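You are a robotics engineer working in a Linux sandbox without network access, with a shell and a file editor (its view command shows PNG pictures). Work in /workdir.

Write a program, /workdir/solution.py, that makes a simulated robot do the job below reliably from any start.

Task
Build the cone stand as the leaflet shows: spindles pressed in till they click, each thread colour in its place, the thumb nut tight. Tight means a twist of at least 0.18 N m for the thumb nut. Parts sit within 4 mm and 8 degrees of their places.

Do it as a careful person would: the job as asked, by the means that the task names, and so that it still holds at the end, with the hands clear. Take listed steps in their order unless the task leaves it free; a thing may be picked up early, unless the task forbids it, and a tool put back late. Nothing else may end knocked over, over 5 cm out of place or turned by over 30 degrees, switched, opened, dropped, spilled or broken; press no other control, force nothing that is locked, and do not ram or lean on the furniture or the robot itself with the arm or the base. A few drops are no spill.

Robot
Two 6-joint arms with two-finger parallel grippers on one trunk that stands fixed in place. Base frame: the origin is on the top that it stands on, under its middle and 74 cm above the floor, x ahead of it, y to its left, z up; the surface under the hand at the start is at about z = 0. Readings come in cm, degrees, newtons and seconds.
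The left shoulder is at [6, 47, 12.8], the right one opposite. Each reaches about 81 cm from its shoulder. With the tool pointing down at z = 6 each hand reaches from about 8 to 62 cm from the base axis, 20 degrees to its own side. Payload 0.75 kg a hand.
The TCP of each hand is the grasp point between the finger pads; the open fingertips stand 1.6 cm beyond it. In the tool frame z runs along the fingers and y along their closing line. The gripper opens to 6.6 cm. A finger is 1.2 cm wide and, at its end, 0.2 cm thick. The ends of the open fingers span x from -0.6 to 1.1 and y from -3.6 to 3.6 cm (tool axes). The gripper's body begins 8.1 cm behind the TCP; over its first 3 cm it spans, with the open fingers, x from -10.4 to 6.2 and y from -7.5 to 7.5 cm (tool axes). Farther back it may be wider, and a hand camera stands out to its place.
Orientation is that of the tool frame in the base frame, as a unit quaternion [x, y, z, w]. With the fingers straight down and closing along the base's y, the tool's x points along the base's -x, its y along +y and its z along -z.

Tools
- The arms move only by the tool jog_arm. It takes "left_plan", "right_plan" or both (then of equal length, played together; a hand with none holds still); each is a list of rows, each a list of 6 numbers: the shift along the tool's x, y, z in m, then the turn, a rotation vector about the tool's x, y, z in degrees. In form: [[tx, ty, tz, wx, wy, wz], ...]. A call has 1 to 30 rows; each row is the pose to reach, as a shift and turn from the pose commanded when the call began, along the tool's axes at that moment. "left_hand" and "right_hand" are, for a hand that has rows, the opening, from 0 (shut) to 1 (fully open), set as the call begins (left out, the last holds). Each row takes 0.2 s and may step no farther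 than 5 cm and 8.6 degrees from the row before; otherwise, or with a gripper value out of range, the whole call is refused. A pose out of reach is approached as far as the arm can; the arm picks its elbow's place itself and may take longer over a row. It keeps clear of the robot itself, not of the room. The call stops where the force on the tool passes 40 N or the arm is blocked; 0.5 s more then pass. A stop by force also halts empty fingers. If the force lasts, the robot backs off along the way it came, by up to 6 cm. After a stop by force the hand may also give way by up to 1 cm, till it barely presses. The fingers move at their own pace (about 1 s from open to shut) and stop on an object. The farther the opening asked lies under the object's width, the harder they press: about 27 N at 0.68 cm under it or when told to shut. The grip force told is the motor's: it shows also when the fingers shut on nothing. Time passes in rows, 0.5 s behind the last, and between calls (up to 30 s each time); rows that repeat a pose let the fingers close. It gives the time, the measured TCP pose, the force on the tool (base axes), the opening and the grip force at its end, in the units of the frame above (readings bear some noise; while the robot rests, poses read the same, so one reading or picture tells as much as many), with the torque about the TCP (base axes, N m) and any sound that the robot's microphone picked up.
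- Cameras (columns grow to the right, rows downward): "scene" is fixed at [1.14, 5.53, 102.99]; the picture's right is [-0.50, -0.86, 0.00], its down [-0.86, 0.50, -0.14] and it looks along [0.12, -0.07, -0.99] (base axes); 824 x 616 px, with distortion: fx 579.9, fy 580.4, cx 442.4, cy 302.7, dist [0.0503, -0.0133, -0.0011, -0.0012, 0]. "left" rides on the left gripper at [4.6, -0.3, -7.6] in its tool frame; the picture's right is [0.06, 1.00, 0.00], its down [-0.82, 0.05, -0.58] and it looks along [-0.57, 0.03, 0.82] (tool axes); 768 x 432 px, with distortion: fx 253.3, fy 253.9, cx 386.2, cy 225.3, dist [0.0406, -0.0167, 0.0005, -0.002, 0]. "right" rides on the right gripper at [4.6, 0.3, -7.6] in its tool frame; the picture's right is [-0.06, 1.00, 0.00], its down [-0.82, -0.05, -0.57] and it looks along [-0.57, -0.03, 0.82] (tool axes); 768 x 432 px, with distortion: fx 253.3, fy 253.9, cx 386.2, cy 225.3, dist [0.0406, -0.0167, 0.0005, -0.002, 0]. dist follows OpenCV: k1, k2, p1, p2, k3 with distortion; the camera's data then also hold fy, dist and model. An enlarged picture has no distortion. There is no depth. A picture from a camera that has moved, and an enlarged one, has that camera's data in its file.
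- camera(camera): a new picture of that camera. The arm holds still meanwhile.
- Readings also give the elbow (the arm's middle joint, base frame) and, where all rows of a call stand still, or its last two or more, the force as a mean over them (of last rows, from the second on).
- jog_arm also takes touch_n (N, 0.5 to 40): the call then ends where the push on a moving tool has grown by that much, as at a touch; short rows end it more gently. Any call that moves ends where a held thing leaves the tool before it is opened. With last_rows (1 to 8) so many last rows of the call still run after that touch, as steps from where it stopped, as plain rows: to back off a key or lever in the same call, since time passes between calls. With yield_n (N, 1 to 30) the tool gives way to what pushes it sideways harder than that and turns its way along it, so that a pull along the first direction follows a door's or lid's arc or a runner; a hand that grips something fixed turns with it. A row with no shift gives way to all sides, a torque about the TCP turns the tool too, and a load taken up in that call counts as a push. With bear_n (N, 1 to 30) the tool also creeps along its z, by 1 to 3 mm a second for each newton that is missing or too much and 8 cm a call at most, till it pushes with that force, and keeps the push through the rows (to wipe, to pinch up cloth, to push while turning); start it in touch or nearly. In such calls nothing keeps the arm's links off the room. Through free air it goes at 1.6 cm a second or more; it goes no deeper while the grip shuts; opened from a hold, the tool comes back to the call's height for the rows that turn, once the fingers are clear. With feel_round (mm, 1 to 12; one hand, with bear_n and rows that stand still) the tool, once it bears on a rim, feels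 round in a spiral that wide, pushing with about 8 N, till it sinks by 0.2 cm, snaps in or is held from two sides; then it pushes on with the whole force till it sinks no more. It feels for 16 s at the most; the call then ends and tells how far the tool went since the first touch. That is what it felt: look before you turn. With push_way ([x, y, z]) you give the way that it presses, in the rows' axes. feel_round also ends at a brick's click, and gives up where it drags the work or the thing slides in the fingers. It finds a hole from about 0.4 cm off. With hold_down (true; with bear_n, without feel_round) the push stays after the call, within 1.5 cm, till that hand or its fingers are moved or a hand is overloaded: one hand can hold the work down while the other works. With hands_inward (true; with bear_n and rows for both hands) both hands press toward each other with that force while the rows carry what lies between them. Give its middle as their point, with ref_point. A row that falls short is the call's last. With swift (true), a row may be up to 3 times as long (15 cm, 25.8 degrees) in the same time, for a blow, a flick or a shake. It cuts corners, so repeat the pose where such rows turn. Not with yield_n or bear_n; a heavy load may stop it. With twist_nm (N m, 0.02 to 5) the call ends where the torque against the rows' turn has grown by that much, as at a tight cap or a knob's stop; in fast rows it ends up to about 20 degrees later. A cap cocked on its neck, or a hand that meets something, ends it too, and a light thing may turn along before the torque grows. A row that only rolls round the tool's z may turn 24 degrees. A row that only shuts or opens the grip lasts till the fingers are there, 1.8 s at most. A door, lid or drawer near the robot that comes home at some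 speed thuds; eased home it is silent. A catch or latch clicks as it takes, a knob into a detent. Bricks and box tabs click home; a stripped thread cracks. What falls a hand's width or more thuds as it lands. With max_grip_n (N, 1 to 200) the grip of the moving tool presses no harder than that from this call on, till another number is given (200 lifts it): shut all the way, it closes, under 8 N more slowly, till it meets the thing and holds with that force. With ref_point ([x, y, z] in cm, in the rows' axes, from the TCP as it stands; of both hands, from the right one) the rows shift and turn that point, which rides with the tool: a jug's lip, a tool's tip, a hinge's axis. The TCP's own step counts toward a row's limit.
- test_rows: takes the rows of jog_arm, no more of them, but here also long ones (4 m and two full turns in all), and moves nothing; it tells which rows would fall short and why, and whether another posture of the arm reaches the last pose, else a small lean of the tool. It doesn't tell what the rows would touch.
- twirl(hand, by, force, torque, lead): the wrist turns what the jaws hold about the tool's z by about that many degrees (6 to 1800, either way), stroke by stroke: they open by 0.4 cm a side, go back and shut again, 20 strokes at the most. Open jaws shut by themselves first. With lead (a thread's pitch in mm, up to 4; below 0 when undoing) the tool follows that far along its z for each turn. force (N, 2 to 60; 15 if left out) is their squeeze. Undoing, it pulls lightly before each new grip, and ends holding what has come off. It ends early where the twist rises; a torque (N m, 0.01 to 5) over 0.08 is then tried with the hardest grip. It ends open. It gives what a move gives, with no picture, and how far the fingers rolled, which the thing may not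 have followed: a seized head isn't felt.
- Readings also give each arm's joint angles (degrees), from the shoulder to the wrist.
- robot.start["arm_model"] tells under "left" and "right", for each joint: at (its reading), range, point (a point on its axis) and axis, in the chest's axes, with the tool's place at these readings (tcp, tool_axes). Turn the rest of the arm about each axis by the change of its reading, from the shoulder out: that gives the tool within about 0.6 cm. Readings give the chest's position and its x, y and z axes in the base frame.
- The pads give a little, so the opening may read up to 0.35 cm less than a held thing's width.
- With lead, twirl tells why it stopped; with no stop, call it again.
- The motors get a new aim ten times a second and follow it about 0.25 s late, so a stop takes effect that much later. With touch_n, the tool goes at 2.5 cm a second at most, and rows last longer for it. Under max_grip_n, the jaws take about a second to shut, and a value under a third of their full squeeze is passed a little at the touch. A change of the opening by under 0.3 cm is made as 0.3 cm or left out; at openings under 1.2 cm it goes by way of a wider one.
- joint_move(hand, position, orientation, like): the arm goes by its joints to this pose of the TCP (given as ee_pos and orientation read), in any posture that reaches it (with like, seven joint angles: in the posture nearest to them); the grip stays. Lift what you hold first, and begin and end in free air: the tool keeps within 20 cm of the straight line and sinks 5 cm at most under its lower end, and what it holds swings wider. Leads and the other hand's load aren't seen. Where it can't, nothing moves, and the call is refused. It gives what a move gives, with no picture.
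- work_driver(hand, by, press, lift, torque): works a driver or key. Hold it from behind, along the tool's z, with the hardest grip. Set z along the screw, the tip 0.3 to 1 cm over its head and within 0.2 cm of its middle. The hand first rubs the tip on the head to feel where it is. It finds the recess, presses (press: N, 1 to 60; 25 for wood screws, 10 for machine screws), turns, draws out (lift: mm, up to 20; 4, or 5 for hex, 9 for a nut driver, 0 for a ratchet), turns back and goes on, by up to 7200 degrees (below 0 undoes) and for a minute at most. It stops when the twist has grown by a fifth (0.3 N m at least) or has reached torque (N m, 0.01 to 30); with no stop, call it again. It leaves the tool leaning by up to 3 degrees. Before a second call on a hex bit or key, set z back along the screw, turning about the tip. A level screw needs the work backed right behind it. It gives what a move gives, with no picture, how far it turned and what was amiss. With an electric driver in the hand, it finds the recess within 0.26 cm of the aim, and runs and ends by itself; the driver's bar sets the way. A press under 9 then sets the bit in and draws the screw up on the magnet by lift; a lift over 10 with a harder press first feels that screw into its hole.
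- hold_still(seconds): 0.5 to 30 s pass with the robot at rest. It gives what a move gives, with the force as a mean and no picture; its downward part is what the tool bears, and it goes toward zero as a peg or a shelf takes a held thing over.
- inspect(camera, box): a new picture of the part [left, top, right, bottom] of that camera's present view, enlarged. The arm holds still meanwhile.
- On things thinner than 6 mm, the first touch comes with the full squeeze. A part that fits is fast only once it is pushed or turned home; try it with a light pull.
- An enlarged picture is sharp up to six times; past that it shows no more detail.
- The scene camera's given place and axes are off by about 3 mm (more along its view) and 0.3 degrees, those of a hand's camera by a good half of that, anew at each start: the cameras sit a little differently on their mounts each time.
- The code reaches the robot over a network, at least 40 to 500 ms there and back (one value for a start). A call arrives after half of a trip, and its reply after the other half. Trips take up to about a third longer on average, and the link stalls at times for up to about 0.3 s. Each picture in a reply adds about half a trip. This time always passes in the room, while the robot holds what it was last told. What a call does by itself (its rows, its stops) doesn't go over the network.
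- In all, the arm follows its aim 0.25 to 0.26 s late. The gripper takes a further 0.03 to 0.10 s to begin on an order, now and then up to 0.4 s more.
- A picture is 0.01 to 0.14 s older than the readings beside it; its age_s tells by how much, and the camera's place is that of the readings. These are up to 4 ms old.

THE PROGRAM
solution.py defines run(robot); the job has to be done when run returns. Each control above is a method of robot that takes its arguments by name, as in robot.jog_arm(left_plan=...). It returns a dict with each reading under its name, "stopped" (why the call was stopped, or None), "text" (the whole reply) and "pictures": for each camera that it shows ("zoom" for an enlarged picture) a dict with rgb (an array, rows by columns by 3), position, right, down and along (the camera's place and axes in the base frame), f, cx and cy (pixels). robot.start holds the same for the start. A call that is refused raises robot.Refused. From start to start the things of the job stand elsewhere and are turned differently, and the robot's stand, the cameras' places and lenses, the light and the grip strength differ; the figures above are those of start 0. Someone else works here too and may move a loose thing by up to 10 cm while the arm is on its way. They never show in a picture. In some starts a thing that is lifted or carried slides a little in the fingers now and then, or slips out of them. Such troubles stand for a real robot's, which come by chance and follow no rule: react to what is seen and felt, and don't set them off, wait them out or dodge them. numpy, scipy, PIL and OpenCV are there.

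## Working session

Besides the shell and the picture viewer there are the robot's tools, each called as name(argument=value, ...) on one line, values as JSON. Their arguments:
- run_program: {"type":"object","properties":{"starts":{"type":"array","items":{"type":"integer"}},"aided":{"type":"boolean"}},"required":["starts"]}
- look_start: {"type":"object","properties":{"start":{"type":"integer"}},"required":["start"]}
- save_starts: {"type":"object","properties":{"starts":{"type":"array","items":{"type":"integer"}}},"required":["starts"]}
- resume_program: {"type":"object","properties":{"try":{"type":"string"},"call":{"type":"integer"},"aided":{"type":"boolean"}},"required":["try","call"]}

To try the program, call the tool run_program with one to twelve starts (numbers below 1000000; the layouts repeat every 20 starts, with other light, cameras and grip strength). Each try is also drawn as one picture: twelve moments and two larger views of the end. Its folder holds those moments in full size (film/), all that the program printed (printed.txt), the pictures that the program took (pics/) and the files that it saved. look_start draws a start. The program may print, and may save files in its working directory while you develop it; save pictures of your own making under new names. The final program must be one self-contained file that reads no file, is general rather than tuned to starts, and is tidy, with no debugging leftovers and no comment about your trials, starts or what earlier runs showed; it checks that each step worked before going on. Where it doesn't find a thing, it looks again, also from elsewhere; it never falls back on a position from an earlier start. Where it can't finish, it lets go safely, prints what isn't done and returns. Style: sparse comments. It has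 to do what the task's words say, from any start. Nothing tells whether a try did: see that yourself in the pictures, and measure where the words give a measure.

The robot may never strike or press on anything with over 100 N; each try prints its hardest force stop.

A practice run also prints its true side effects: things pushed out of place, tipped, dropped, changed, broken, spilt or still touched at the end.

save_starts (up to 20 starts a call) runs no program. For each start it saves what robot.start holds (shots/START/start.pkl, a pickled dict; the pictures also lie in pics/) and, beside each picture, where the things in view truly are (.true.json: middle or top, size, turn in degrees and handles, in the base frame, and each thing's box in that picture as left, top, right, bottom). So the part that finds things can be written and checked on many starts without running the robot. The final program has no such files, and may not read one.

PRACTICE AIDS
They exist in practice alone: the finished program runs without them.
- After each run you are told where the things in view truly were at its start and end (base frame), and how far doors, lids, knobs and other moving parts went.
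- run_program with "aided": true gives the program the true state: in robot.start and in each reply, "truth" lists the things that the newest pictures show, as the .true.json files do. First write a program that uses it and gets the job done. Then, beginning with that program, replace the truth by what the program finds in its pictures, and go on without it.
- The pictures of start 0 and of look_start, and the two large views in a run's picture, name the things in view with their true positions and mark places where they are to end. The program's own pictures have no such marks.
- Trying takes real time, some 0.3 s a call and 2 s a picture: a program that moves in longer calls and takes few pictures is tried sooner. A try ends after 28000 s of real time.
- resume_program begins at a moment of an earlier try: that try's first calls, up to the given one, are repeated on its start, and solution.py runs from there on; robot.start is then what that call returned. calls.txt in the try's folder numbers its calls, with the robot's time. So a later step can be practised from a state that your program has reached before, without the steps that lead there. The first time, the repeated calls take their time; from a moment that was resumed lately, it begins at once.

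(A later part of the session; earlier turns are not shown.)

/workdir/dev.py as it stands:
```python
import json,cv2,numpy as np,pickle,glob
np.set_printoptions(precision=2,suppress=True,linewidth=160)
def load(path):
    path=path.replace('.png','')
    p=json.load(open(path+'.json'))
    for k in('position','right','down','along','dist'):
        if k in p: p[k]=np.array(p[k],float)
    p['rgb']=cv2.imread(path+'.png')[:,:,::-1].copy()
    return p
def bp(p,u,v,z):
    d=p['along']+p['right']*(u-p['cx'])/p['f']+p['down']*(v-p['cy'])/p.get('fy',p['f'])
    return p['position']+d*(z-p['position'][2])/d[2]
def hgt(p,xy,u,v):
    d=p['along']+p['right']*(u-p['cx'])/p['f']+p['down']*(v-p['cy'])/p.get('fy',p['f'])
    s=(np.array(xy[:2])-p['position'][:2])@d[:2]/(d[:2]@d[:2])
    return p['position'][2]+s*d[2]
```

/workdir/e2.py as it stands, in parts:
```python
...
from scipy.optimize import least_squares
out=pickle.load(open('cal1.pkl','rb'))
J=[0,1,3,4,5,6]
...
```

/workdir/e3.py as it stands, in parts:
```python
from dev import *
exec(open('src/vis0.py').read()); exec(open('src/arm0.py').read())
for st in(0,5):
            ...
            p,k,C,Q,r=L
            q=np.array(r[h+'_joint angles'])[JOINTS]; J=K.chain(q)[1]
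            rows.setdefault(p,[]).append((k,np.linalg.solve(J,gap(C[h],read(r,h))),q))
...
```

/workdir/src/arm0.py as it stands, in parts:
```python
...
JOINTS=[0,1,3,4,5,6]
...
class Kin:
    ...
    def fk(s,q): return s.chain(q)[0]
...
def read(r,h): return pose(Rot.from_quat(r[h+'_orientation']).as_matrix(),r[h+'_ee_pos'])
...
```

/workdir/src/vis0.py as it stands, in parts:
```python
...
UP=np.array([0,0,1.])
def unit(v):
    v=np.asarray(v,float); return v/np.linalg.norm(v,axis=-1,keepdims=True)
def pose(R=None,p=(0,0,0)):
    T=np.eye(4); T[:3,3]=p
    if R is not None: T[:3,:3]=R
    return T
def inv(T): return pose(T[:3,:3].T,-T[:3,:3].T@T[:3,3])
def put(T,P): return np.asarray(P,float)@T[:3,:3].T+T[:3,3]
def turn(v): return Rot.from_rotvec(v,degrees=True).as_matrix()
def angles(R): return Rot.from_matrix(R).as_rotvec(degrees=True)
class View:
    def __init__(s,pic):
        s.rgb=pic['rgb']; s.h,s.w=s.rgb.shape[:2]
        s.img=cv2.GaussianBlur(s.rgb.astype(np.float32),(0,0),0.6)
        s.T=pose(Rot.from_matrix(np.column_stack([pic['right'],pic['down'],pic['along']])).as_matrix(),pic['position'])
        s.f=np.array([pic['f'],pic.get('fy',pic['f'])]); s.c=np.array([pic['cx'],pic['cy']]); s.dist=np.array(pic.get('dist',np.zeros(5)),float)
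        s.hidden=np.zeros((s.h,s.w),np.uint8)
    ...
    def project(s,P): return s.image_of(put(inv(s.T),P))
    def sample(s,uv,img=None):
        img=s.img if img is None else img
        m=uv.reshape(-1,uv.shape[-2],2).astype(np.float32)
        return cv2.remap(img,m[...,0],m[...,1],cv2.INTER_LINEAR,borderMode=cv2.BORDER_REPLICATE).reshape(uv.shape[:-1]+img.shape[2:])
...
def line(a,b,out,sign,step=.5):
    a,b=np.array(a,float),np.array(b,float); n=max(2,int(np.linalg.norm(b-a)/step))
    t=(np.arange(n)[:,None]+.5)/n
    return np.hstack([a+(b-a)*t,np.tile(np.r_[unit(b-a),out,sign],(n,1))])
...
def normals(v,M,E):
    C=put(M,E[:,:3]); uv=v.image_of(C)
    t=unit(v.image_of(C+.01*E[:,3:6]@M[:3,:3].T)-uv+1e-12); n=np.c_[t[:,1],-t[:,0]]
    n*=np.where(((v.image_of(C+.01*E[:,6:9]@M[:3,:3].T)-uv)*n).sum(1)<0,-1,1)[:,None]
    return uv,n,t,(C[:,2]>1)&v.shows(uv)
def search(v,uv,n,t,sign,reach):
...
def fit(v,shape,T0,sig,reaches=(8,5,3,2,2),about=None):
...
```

View /workdir/view/a.png

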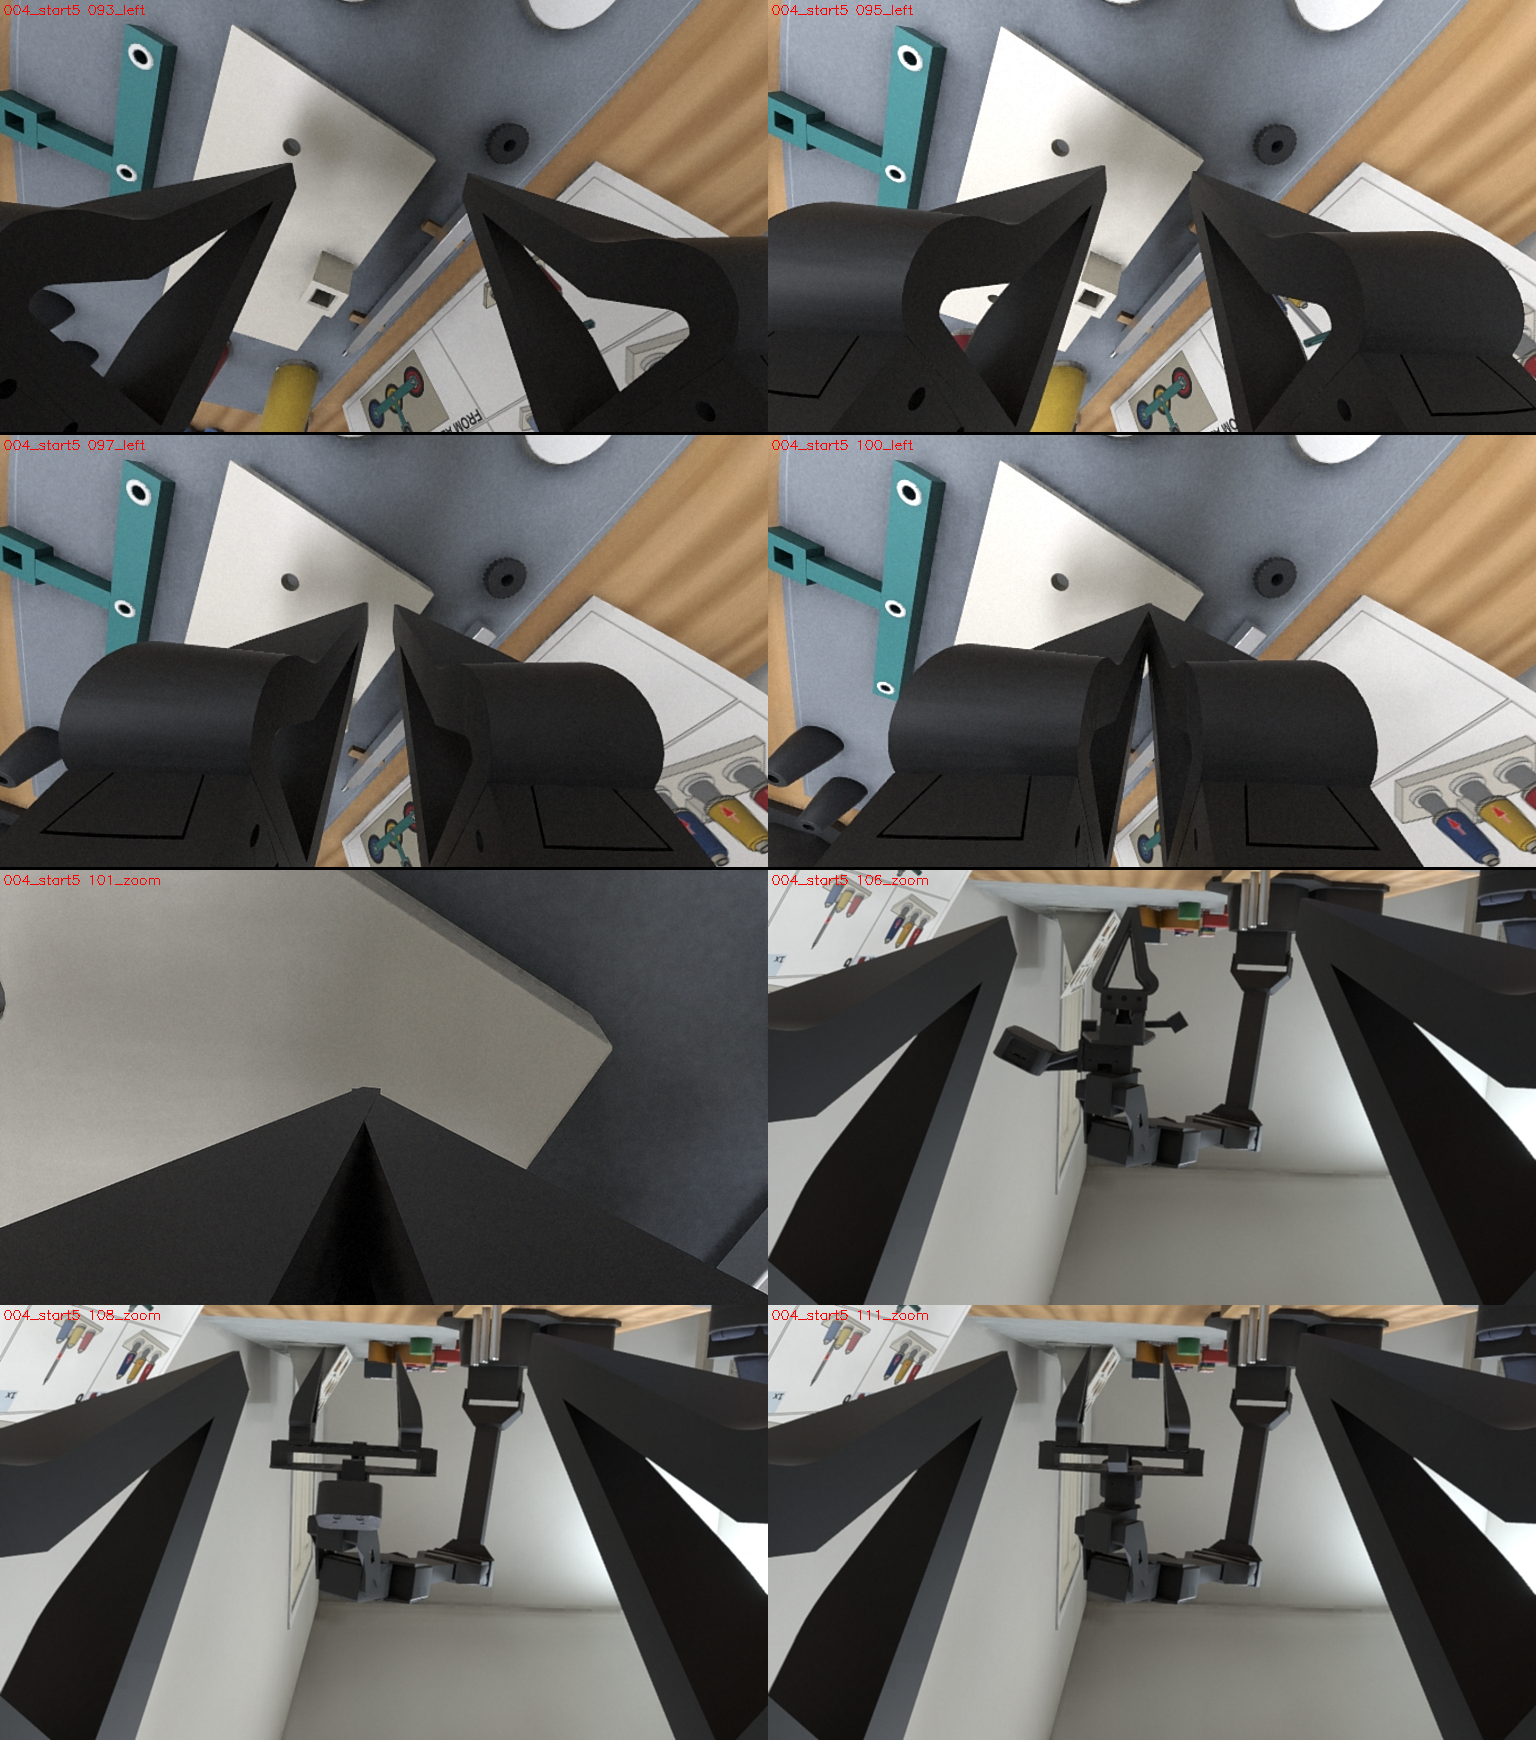

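```bash
cd /workdir; cat > e4.py <<'EOF'
from dev import *
exec(open('src/vis0.py').read()); exec(open('src/arm0.py').read())
P='runs/004_start5/pics/'
log=pickle.load(open('runs/004_start5/log.pkl','rb'))
cal=pickle.load(open('cal1.pkl','rb'))
off={'left':np.array([-0.79,1.28,-1.71,-0.74,3.5,-1.05]),'right':np.array([1.98,0.24,-0.28,-3.02,-2.36,-4.19])}
outs=[]
for f,r,plane in(('106',log[-3],0),('111',log[-1],1)):
    v=View(load(P+f+'_zoom'))
    def D(h):
        K=Kin(log[0],h); q=np.array(r[h+'_joint angles'])[JOINTS]; return K.fk(q+off[h])@inv(K.fk(q))
    v.T=D('right')@v.T; T=D('left')@read(r,'left')
    a,z=np.meshgrid(np.arange(-13,13,1/30),np.arange(-22,4,1/30))
    Pt=np.stack([a,0*a,z] if plane==0 else [0*a,a,z],-1)
    im=v.sample(v.project(put(T,Pt)),v.rgb)[:,:,::-1].copy()
    im=(255*(im/255.)**.6).astype(np.uint8)
    for k in range(-12,13,2):
        cv2.line(im,((k+13)*30,0),((k+13)*30,780),(0,200,0) if k else (0,0,255),1); cv2.putText(im,str(k),((k+13)*30,770),0,.4,(0,0,255))
    for k in range(-22,4,2):
        cv2.line(im,(0,(k+22)*30),(780,(k+22)*30),(0,200,0) if k else (0,0,255),1); cv2.putText(im,str(k),(0,(k+22)*30),0,.4,(0,0,255))
    outs.append(im)
cv2.imwrite('view/a.png',np.hstack(outs))
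EOF
python3 e4.py
```

```text
(no output)
```

View /workdir/view/a.png

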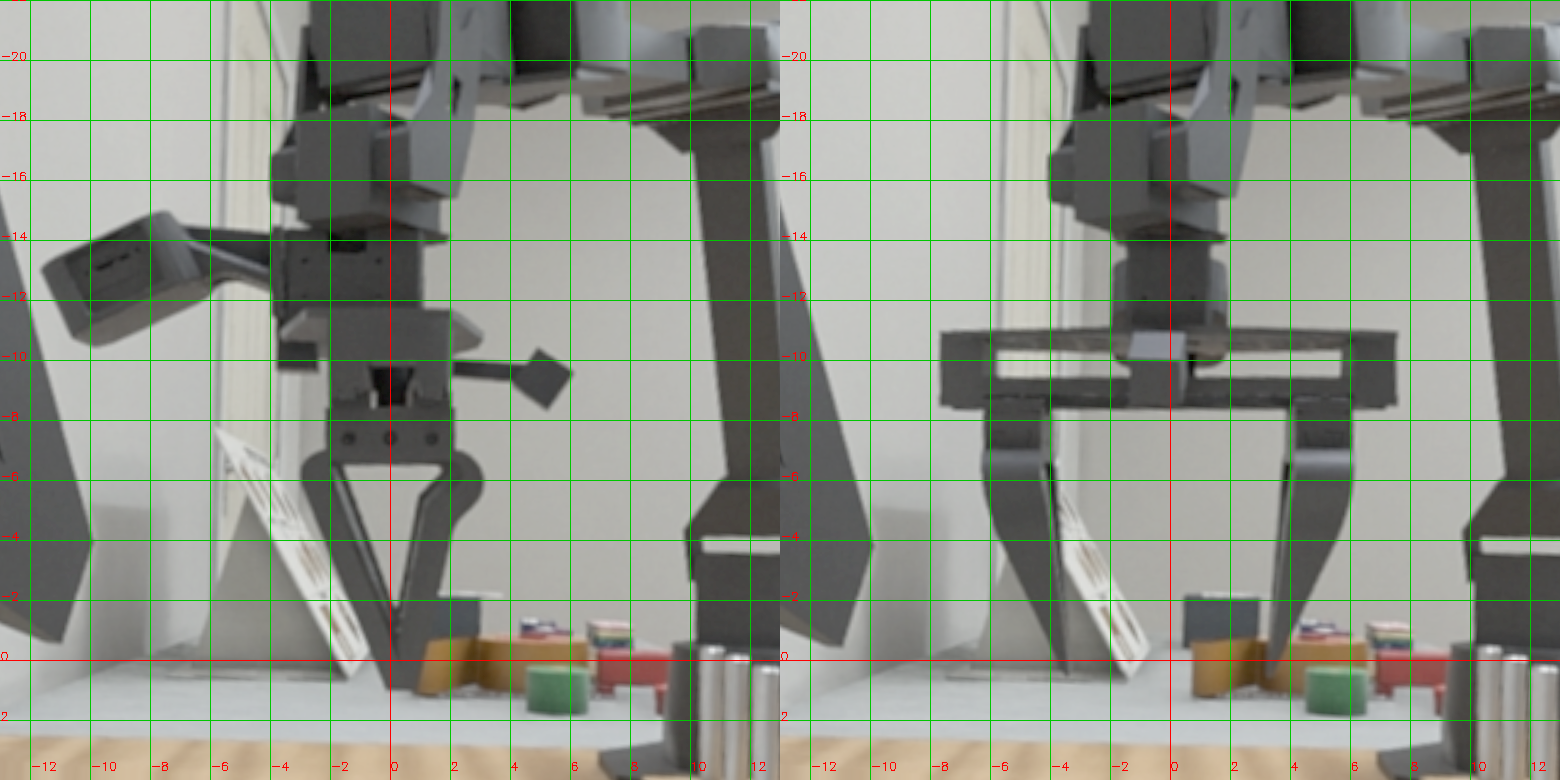

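```bash
cd /workdir; cat > e5.py <<'EOF'
from dev import *
exec(open('src/vis0.py').read())
from scipy.optimize import least_squares
def lay(i):
    t=json.load(open(f'shots/{i}/pics/000_scene.true.json'))['things']
    s=np.array([x['centre'] for x in t if x['name']=='steel spindle']); d=s[0]-s[2]
    b=[x for x in t if x['name']=='cone stand base'][0]
    return pose(turn((0,0,b['yaw']+90)),b['centre'][:2]+[0])
def tri(obs,rel=True):
    vs=[(View(load(f'shots/{i}/pics/000_scene')),lay(i) if rel else np.eye(4),uv) for i,uv in obs]
    r=least_squares(lambda p:np.concatenate([v.project(put(L,p))-uv for v,L,uv in vs]),[20,0,5.]); return r.x,abs(r.fun).max().round(1)
print('TL',tri([(13,(94,227)),(12,(174,181)),(14,(131,168)),(8,(174,80)),(0,(163,69))]))
print('TR',tri([(13,(312,70)),(12,(359,12)),(14,(383,68))]))
print('BR',tri([(13,(400,230)),(12,(428,147)),(14,(446,232)),(9,(615,165)),(16,(617,155))]))
print('BL',tri([(12,(290,287)),(9,(305,157)),(15,(441,188)),(3,(316,144))]))
print('mat near-left',tri([(13,(394,603)),(12,(366,466)),(0,(299,424)),(9,(192,404)),(16,(203,323))]))
print('mat near-right',tri([(13,(614,274)),(12,(578,237)),(0,(613,250)),(9,(714,433)),(16,(660,410))]))
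print('mat far-right',tri([(13,(449,203)),(0,(527,102)),(16,(693,185)),(14,(492,238))]))
print('mat far-left',tri([(0,(218,262)),(12,(247,348)),(9,(232,168))]))
print('trunk neck',tri([(13,(576,410)),(12,(540,402)),(0,(478,374)),(14,(655,445)),(15,(290,448))],False))
p=load('runs/002_start13/pics/012_zoom')
print('rests',[bp(p,u-824,v-613,1.3) for u,v in[(1050,1059),(1071,1041),(1161,1097),(1142,1110),(1286,820),(1303,803),(1391,852),(1375,866)]])
print('mast top face',[bp(p,u-824,v-613,2.7) for u,v in[(985,1142),(1018,1160),(1365,758),(1394,776)]])
print('tenon',[bp(p,u-824,v-613,2.5) for u,v in[(1386,744),(1407,756)]],'stud end',bp(p,1416-824,735-613,2.0))
def width(p,c,a,b):
    d=np.array(c)-p['position']; return np.hypot(a[0]-b[0],a[1]-b[1])*(d@p['along'])/p['f']*(d@p['along'])/np.linalg.norm(d)**1*1
EOF
python3 e5.py; python3 - <<'EOF'
import sys; sys.path.insert(0,'/workdir')
from dev import *
exec(open('/workdir/src/vis0.py').read())
P='/workdir/runs/002_start13/pics/'
outs=[]
for f,c,w,z0,z1 in (('014',(24.2,-20.7),4,-1,12.5),('015',(14.2,-20.1),3,-1,7),('013',(31.7,19.4),2.5,-1,4),('013',(24.2,16.3),3.5,-2,5)):
    v=View(load(P+f+'_zoom')); c=np.r_[c,0]; d=unit((v.T[:3,3]-c)*[1,1,0]); s=np.array([-d[1],d[0],0])
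    k=(z1-z0)/700
    a,z=np.meshgrid(np.arange(-w,w,k),np.arange(z1,z0,-k)[:700])
    im=v.sample(v.project(c+a[...,None]*s+z[...,None]*UP),v.rgb)[:,:,::-1].copy(); im=(255*(im/255.)**.6).astype(np.uint8)
    for t in np.arange(-int(w),w):
        x=int((t+w)/k); cv2.line(im,(x,0),(x,700),(0,200,0) if t else (0,0,255),1)
    for t in np.arange(z0,z1):
        y=int((z1-t)/k); cv2.line(im,(0,y),(12,y),(0,0,255),1); cv2.putText(im,str(t),(12,y),0,.4,(0,0,255))
    outs.append(im); print(1/k,np.degrees(np.arctan2(v.T[2,3],np.linalg.norm((v.T[:3,3]-c)[:2]))))
cv2.imwrite('/workdir/view/a.png',np.hstack(outs))
EOF
```

```text
TL (array([32.03, 19.66, 26.63]), np.float64(18.9))
TR (array([ 35.35, -25.8 ,  24.18]), np.float64(14.4))
BR (array([ 15.37, -20.14,   4.58]), np.float64(13.5))
BL (array([16.74, 20.36,  0.26]), np.float64(13.6))
mat near-left (array([-18.28,  31.67,  -1.27]), np.float64(2.7))
mat near-right (array([-18.02, -32.69,  -1.79]), np.float64(4.5))
mat far-right (array([ 14.74, -32.58,  -0.91]), np.float64(5.4))
mat far-left (array([16.46, 32.54, -5.64]), np.float64(2.3))
trunk neck (array([0.18, 0.14, 8.28]), np.float64(4.6))
rests [array([39.58,  5.67,  1.3 ]), array([39.48,  4.7 ,  1.3 ]), array([35.48,  4.89,  1.3 ]), array([35.67,  5.65,  1.3 ]), array([39.57, -7.26,  1.3 ]), array([39.56, -8.25,  1.3 ]), array([35.54, -8.07,  1.3 ]), array([35.62, -7.22,  1.3 ])]
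mast top face [array([38.25, 10.16,  2.7 ]), array([36.9 , 10.13,  2.7 ]), array([ 38.16, -10.22,   2.7 ]), array([ 36.78, -10.08,   2.7 ])]
tenon [array([ 38.07, -11.34,   2.5 ]), array([ 37.09, -11.27,   2.5 ])] stud end [ 37.74 -12.68   2.  ]
51.851851851851855 46.672027372141706
87.5 48.38326887833818
140.0 57.58710337704174
100.0 59.53091896318713
```

View /workdir/view/a.png

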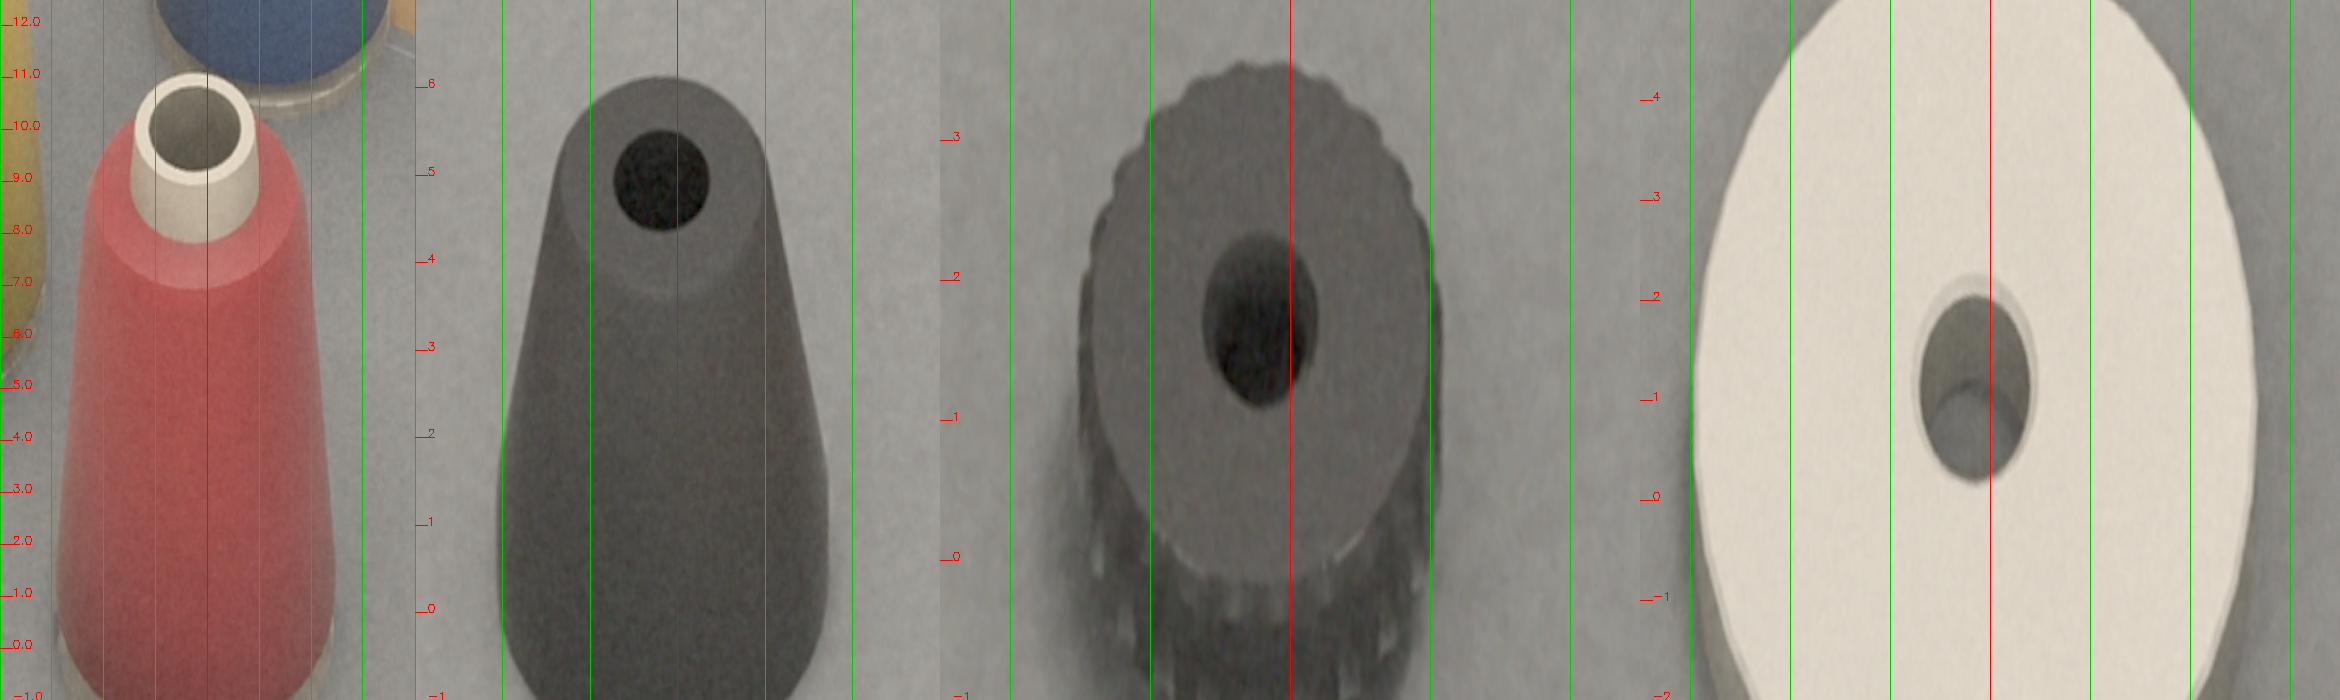

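```bash
cd /workdir; cat > e6.py <<'EOF'
from dev import *
exec(open('src/vis0.py').read()); exec(open('src/arm0.py').read())
from scipy.optimize import least_squares
# nominal camera-in-tool
Xs={'left':[],'right':[]}; pics=[]
for i in range(20):
    s=pickle.load(open(f'shots/{i}/start.pkl','rb'))
    for h in Xs:
        v=View(s['pictures'][h]); X=inv(read(s,h))@v.T; Xs[h].append(np.r_[X[:3,3],angles(X[:3,:3])]); pics.append((v,h,6.6,(i,h)))
for h in Xs: print(h,np.mean(Xs[h],0).round(3).tolist(),np.std(Xs[h],0))
print('f range',min(p[0].f[0] for p in pics),max(p[0].f[0] for p in pics),{p[0].rgb.shape for p in pics})
XN={h:pose(turn(np.mean(Xs[h],0)[3:]),np.mean(Xs[h],0)[:3]) for h in Xs}
for st in(0,5):
    fs=sorted(glob.glob(f'runs/004_start{st}/pics/*left.png'))[1:]
    for f,g in zip(fs[:3],(6.6,3.3,1.0)): pics.append((View(load(f)),'left',g,(st,'left')))
def fingers(a,g):
    E=[]
    for s in(-1,1):
        E+=[line((a[0],s*(g/2+a[1]),1.6),(a[2],s*(g/2+a[3]),-1),(1,s,0),-1,.15),
            line((a[0]-.2,s*(g/2+a[7]),a[8]),(a[4]+.2,s*(g/2+a[7]),a[8]),(0,-s,0),-1,.08),
            line((a[4],s*(g/2+a[9]),1.6),(a[5],s*(g/2+a[6]),-4),(0,-s,0),-1,.25)]
    return np.vstack(E)
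a=np.array([1.1,.15,1.6,1.1,0,-2.2,.4,0,1.6,0])
keys=sorted({p[3] for p in pics}); m={k:np.zeros(6) for k in keys}
for it in range(5):
    obs=[]
    for v,h,g,k in pics:
        v.T=XN[h]; T,q,n,info=fit(v,lambda c:fingers(a,g),np.eye(4),[.2,.2,.2,.15,.15,.15],(14,10,6,4,3) if it<2 else (10,6,3,2),about=XN[h][:3,3])
        E=fingers(a,g); uv,nn,t,ok=normals(v,inv(v.T)@T,E); off,st=search(v,uv,nn,t,E[:,9],5 if it<2 else 2)
        ok&=st>1; obs.append((uv+nn*off[:,None],nn,ok,len(E),q)); m[k]=T[:3,3]
    def res(x):
        o=[]
        for (v,h,g,k),(uv,nn,ok,N,q) in zip(pics,obs):
            E=fingers(x[:10],g); j=10+3*keys.index(k)
            if len(E)!=N: E=np.resize(E,(N,10))
            o.append(((v.project(E[:,:3]+x[j:j+3])-uv)*nn).sum(1)[ok]*(3 if g<6 else 1))
        return np.concatenate(o+[x[10:]/.05])
    import builtins
    _l=line
    r=least_squares(res,np.r_[a,np.concatenate([m[k] for k in keys])],loss='cauchy',f_scale=1,max_nfev=6); a=r.x[:10]
    print(a,np.mean([o[4] for o in obs]).round(2),np.median(abs(r.fun)).round(2),r.x[10:].reshape(-1,3).mean(0),r.x[10:].reshape(-1,3).std(0))
print({k:r.x[10+3*keys.index(k):][:3] for k in keys if k[0] in(0,5,13)})
EOF
sed -i 's/n=max(2,int(np.linalg.norm(b-a)\/step))/n=step if isinstance(step,int) else max(2,int(np.linalg.norm(b-a)\/step))/' src/vis0.py
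sed -i 's/-1,.15)/-1,16)/; s/-1,.08)/-1,8)/; s/-1,.25)/-1,24)/' e6.py
time python3 e6.py
cat > e7.py <<'EOF'
from dev import *
exec(open('src/vis0.py').read())
import collections
D=collections.defaultdict(list)
for i in range(20):
    v=View(load(f'shots/{i}/pics/000_scene')); t=json.load(open(f'shots/{i}/pics/000_scene.true.json'))['things']
    def c(P): return v.sample(v.project(np.array([P],float))[None])[0,0]
    b=[x for x in t if x['name']=='cone stand base'][0]['centre']; cam=v.T[:3,3]
    w=np.max([c([b[0]+dx,b[1]+dy,2.6]) for dx,dy in((-4,-9),(-4,9),(-4,0))],0); D['plate'].append(w)
    mn=v.img.min(2); sel=mn>np.percentile(mn,97); W=np.median(v.img[sel],0); D['white'].append(W); D['plate/w'].append(w/W)
    k=0
    for x in t:
        p=np.array(x['centre']); d=unit((cam-p)*[1,1,0])
        if x['name']=='thread cone': D['cone%d'%k].append(c(p+d*2.3)/W); k+=1
        if x['name']=='cone holder': D['holder'].append(c(p+d*1.5)/W)
        if x['name']=='thumb nut': D['nut'].append(c(p+d*.8+[0,0,.7])/W)
        if x['name']=='foam pad': D['pad'].append(c(p+d*1.6+[0,0,.5])/W)
        if x['name']=='thread guide bar': D['bar'].append(c(p+[3.4,-4,.5])/W); D['mat'].append(c(p+[-1,-6,-.6])/W); D['wood'].append(c(p+[-7,15,-1.2])/W)
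        if x['name']=='steel spindle': D['block'].append(c(p+[-1.7,0,-2.5])/W)
        if x['name']=='square mast': D['mast'].append(c(p+[0,-4,.7])/W)
for k,v in D.items():
    v=np.array(v); print(k,np.percentile(v,[10,50,90],axis=0).round(2).tolist(),'chroma',np.percentile(v/v.sum(1,keepdims=True),[10,90],axis=0).round(2).tolist())
EOF
python3 e7.py
```

```text
left [4.653, -0.266, -7.544, -28.078, -26.483, 83.599] [0.03 0.03 0.01 0.06 0.06 0.07]
right [4.647, 0.283, -7.588, -26.892, -28.556, 90.223] [0.02 0.03 0.01 0.06 0.07 0.06]
f range 253.3 253.3 {(432, 768, 3)}
[ 1.06  0.13  1.62  1.13 -0.11 -2.21  0.5  -0.03  1.67 -0.01] 0.38 0.58 [-0.02 -0.03 -0.45] [0.12 0.1  0.27]
[ 1.06  0.13  1.62  1.14 -0.15 -2.21  0.54 -0.14  1.73 -0.02] 0.68 0.24 [-0.   -0.03 -0.52] [0.13 0.1  0.3 ]
[ 1.03  0.28  1.5   1.6  -0.42 -2.31  0.61 -0.01  2.08  0.13] 0.91 0.2 [-0.03 -0.02 -0.46] [0.14 0.09 0.28]
[ 1.04  0.24  1.52  1.48 -0.33 -2.29  0.61  0.02  2.15  0.08] 0.92 0.2 [-0.02 -0.03 -0.44] [0.13 0.09 0.28]
[ 1.04  0.21  1.54  1.41 -0.26 -2.28  0.61  0.01  2.1   0.06] 0.94 0.2 [-0.03 -0.03 -0.41] [0.12 0.09 0.27]
{(0, 'left'): array([-0.04, -0.14, -0.27]), (0, 'right'): array([-0.24,  0.03, -0.19]), (5, 'left'): array([-0.03, -0.24, -0.45]), (5, 'right'): array([-0.15,  0.01,  0.37]), (13, 'left'): array([ 0.06, -0.14, -0.47]), (13, 'right'): array([-0.  , -0.07, -0.42])}
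plate [[205.83, 198.68, 181.84], [231.3, 219.25, 202.74], [242.98, 246.63, 246.66]] chroma [[0.33, 0.33, 0.3], [0.36, 0.34, 0.33]]
white [[188.05, 179.88, 169.77], [217.66, 210.32, 196.98], [238.05, 241.08, 244.11]] chroma [[0.33, 0.33, 0.3], [0.36, 0.34, 0.33]]
plate/w [[1.01, 1.01, 1.01], [1.04, 1.04, 1.04], [1.1, 1.09, 1.08]] chroma [[0.33, 0.33, 0.33], [0.34, 0.34, 0.33]]
pad [[0.3, 0.31, 0.33], [0.94, 0.95, 0.97], [1.02, 1.03, 1.07]] chroma [[0.32, 0.33, 0.32], [0.34, 0.33, 0.35]]
holder [[0.14, 0.15, 0.15], [0.2, 0.19, 0.19], [0.26, 0.24, 0.25]] chroma [[0.31, 0.33, 0.27], [0.4, 0.33, 0.36]]
cone0 [[0.47, 0.2, 0.22], [0.58, 0.28, 0.3], [0.69, 0.33, 0.33]] chroma [[0.48, 0.21, 0.23], [0.55, 0.25, 0.27]]
cone1 [[0.48, 0.4, 0.19], [0.69, 0.58, 0.28], [0.77, 0.64, 0.32]] chroma [[0.43, 0.37, 0.16], [0.46, 0.38, 0.19]]
cone2 [[0.19, 0.25, 0.3], [0.26, 0.29, 0.44], [0.28, 0.34, 0.51]] chroma [[0.23, 0.3, 0.36], [0.31, 0.33, 0.47]]
mast [[0.5, 0.53, 0.57], [0.89, 0.89, 0.92], [0.99, 0.98, 1.02]] chroma [[0.32, 0.33, 0.33], [0.33, 0.33, 0.35]]
bar [[0.36, 0.64, 0.68], [0.47, 0.71, 0.75], [0.56, 0.79, 0.81]] chroma [[0.21, 0.36, 0.37], [0.26, 0.38, 0.4]]
mat [[0.59, 0.62, 0.69], [0.62, 0.66, 0.72], [0.68, 0.71, 0.74]] chroma [[0.31, 0.33, 0.34], [0.33, 0.33, 0.36]]
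wood [[0.88, 0.73, 0.57], [0.94, 0.79, 0.64], [1.04, 0.9, 0.7]] chroma [[0.39, 0.33, 0.26], [0.41, 0.34, 0.28]]
block [[0.8, 0.66, 0.49], [0.84, 0.71, 0.55], [0.96, 0.79, 0.62]] chroma [[0.4, 0.33, 0.25], [0.42, 0.34, 0.27]]
nut [[0.14, 0.13, 0.12], [0.18, 0.19, 0.2], [0.3, 0.32, 0.35]] chroma [[0.31, 0.32, 0.33], [0.34, 0.34, 0.36]]
real	0m26.384s
user	0m26.080s
sys	0m0.624s
```

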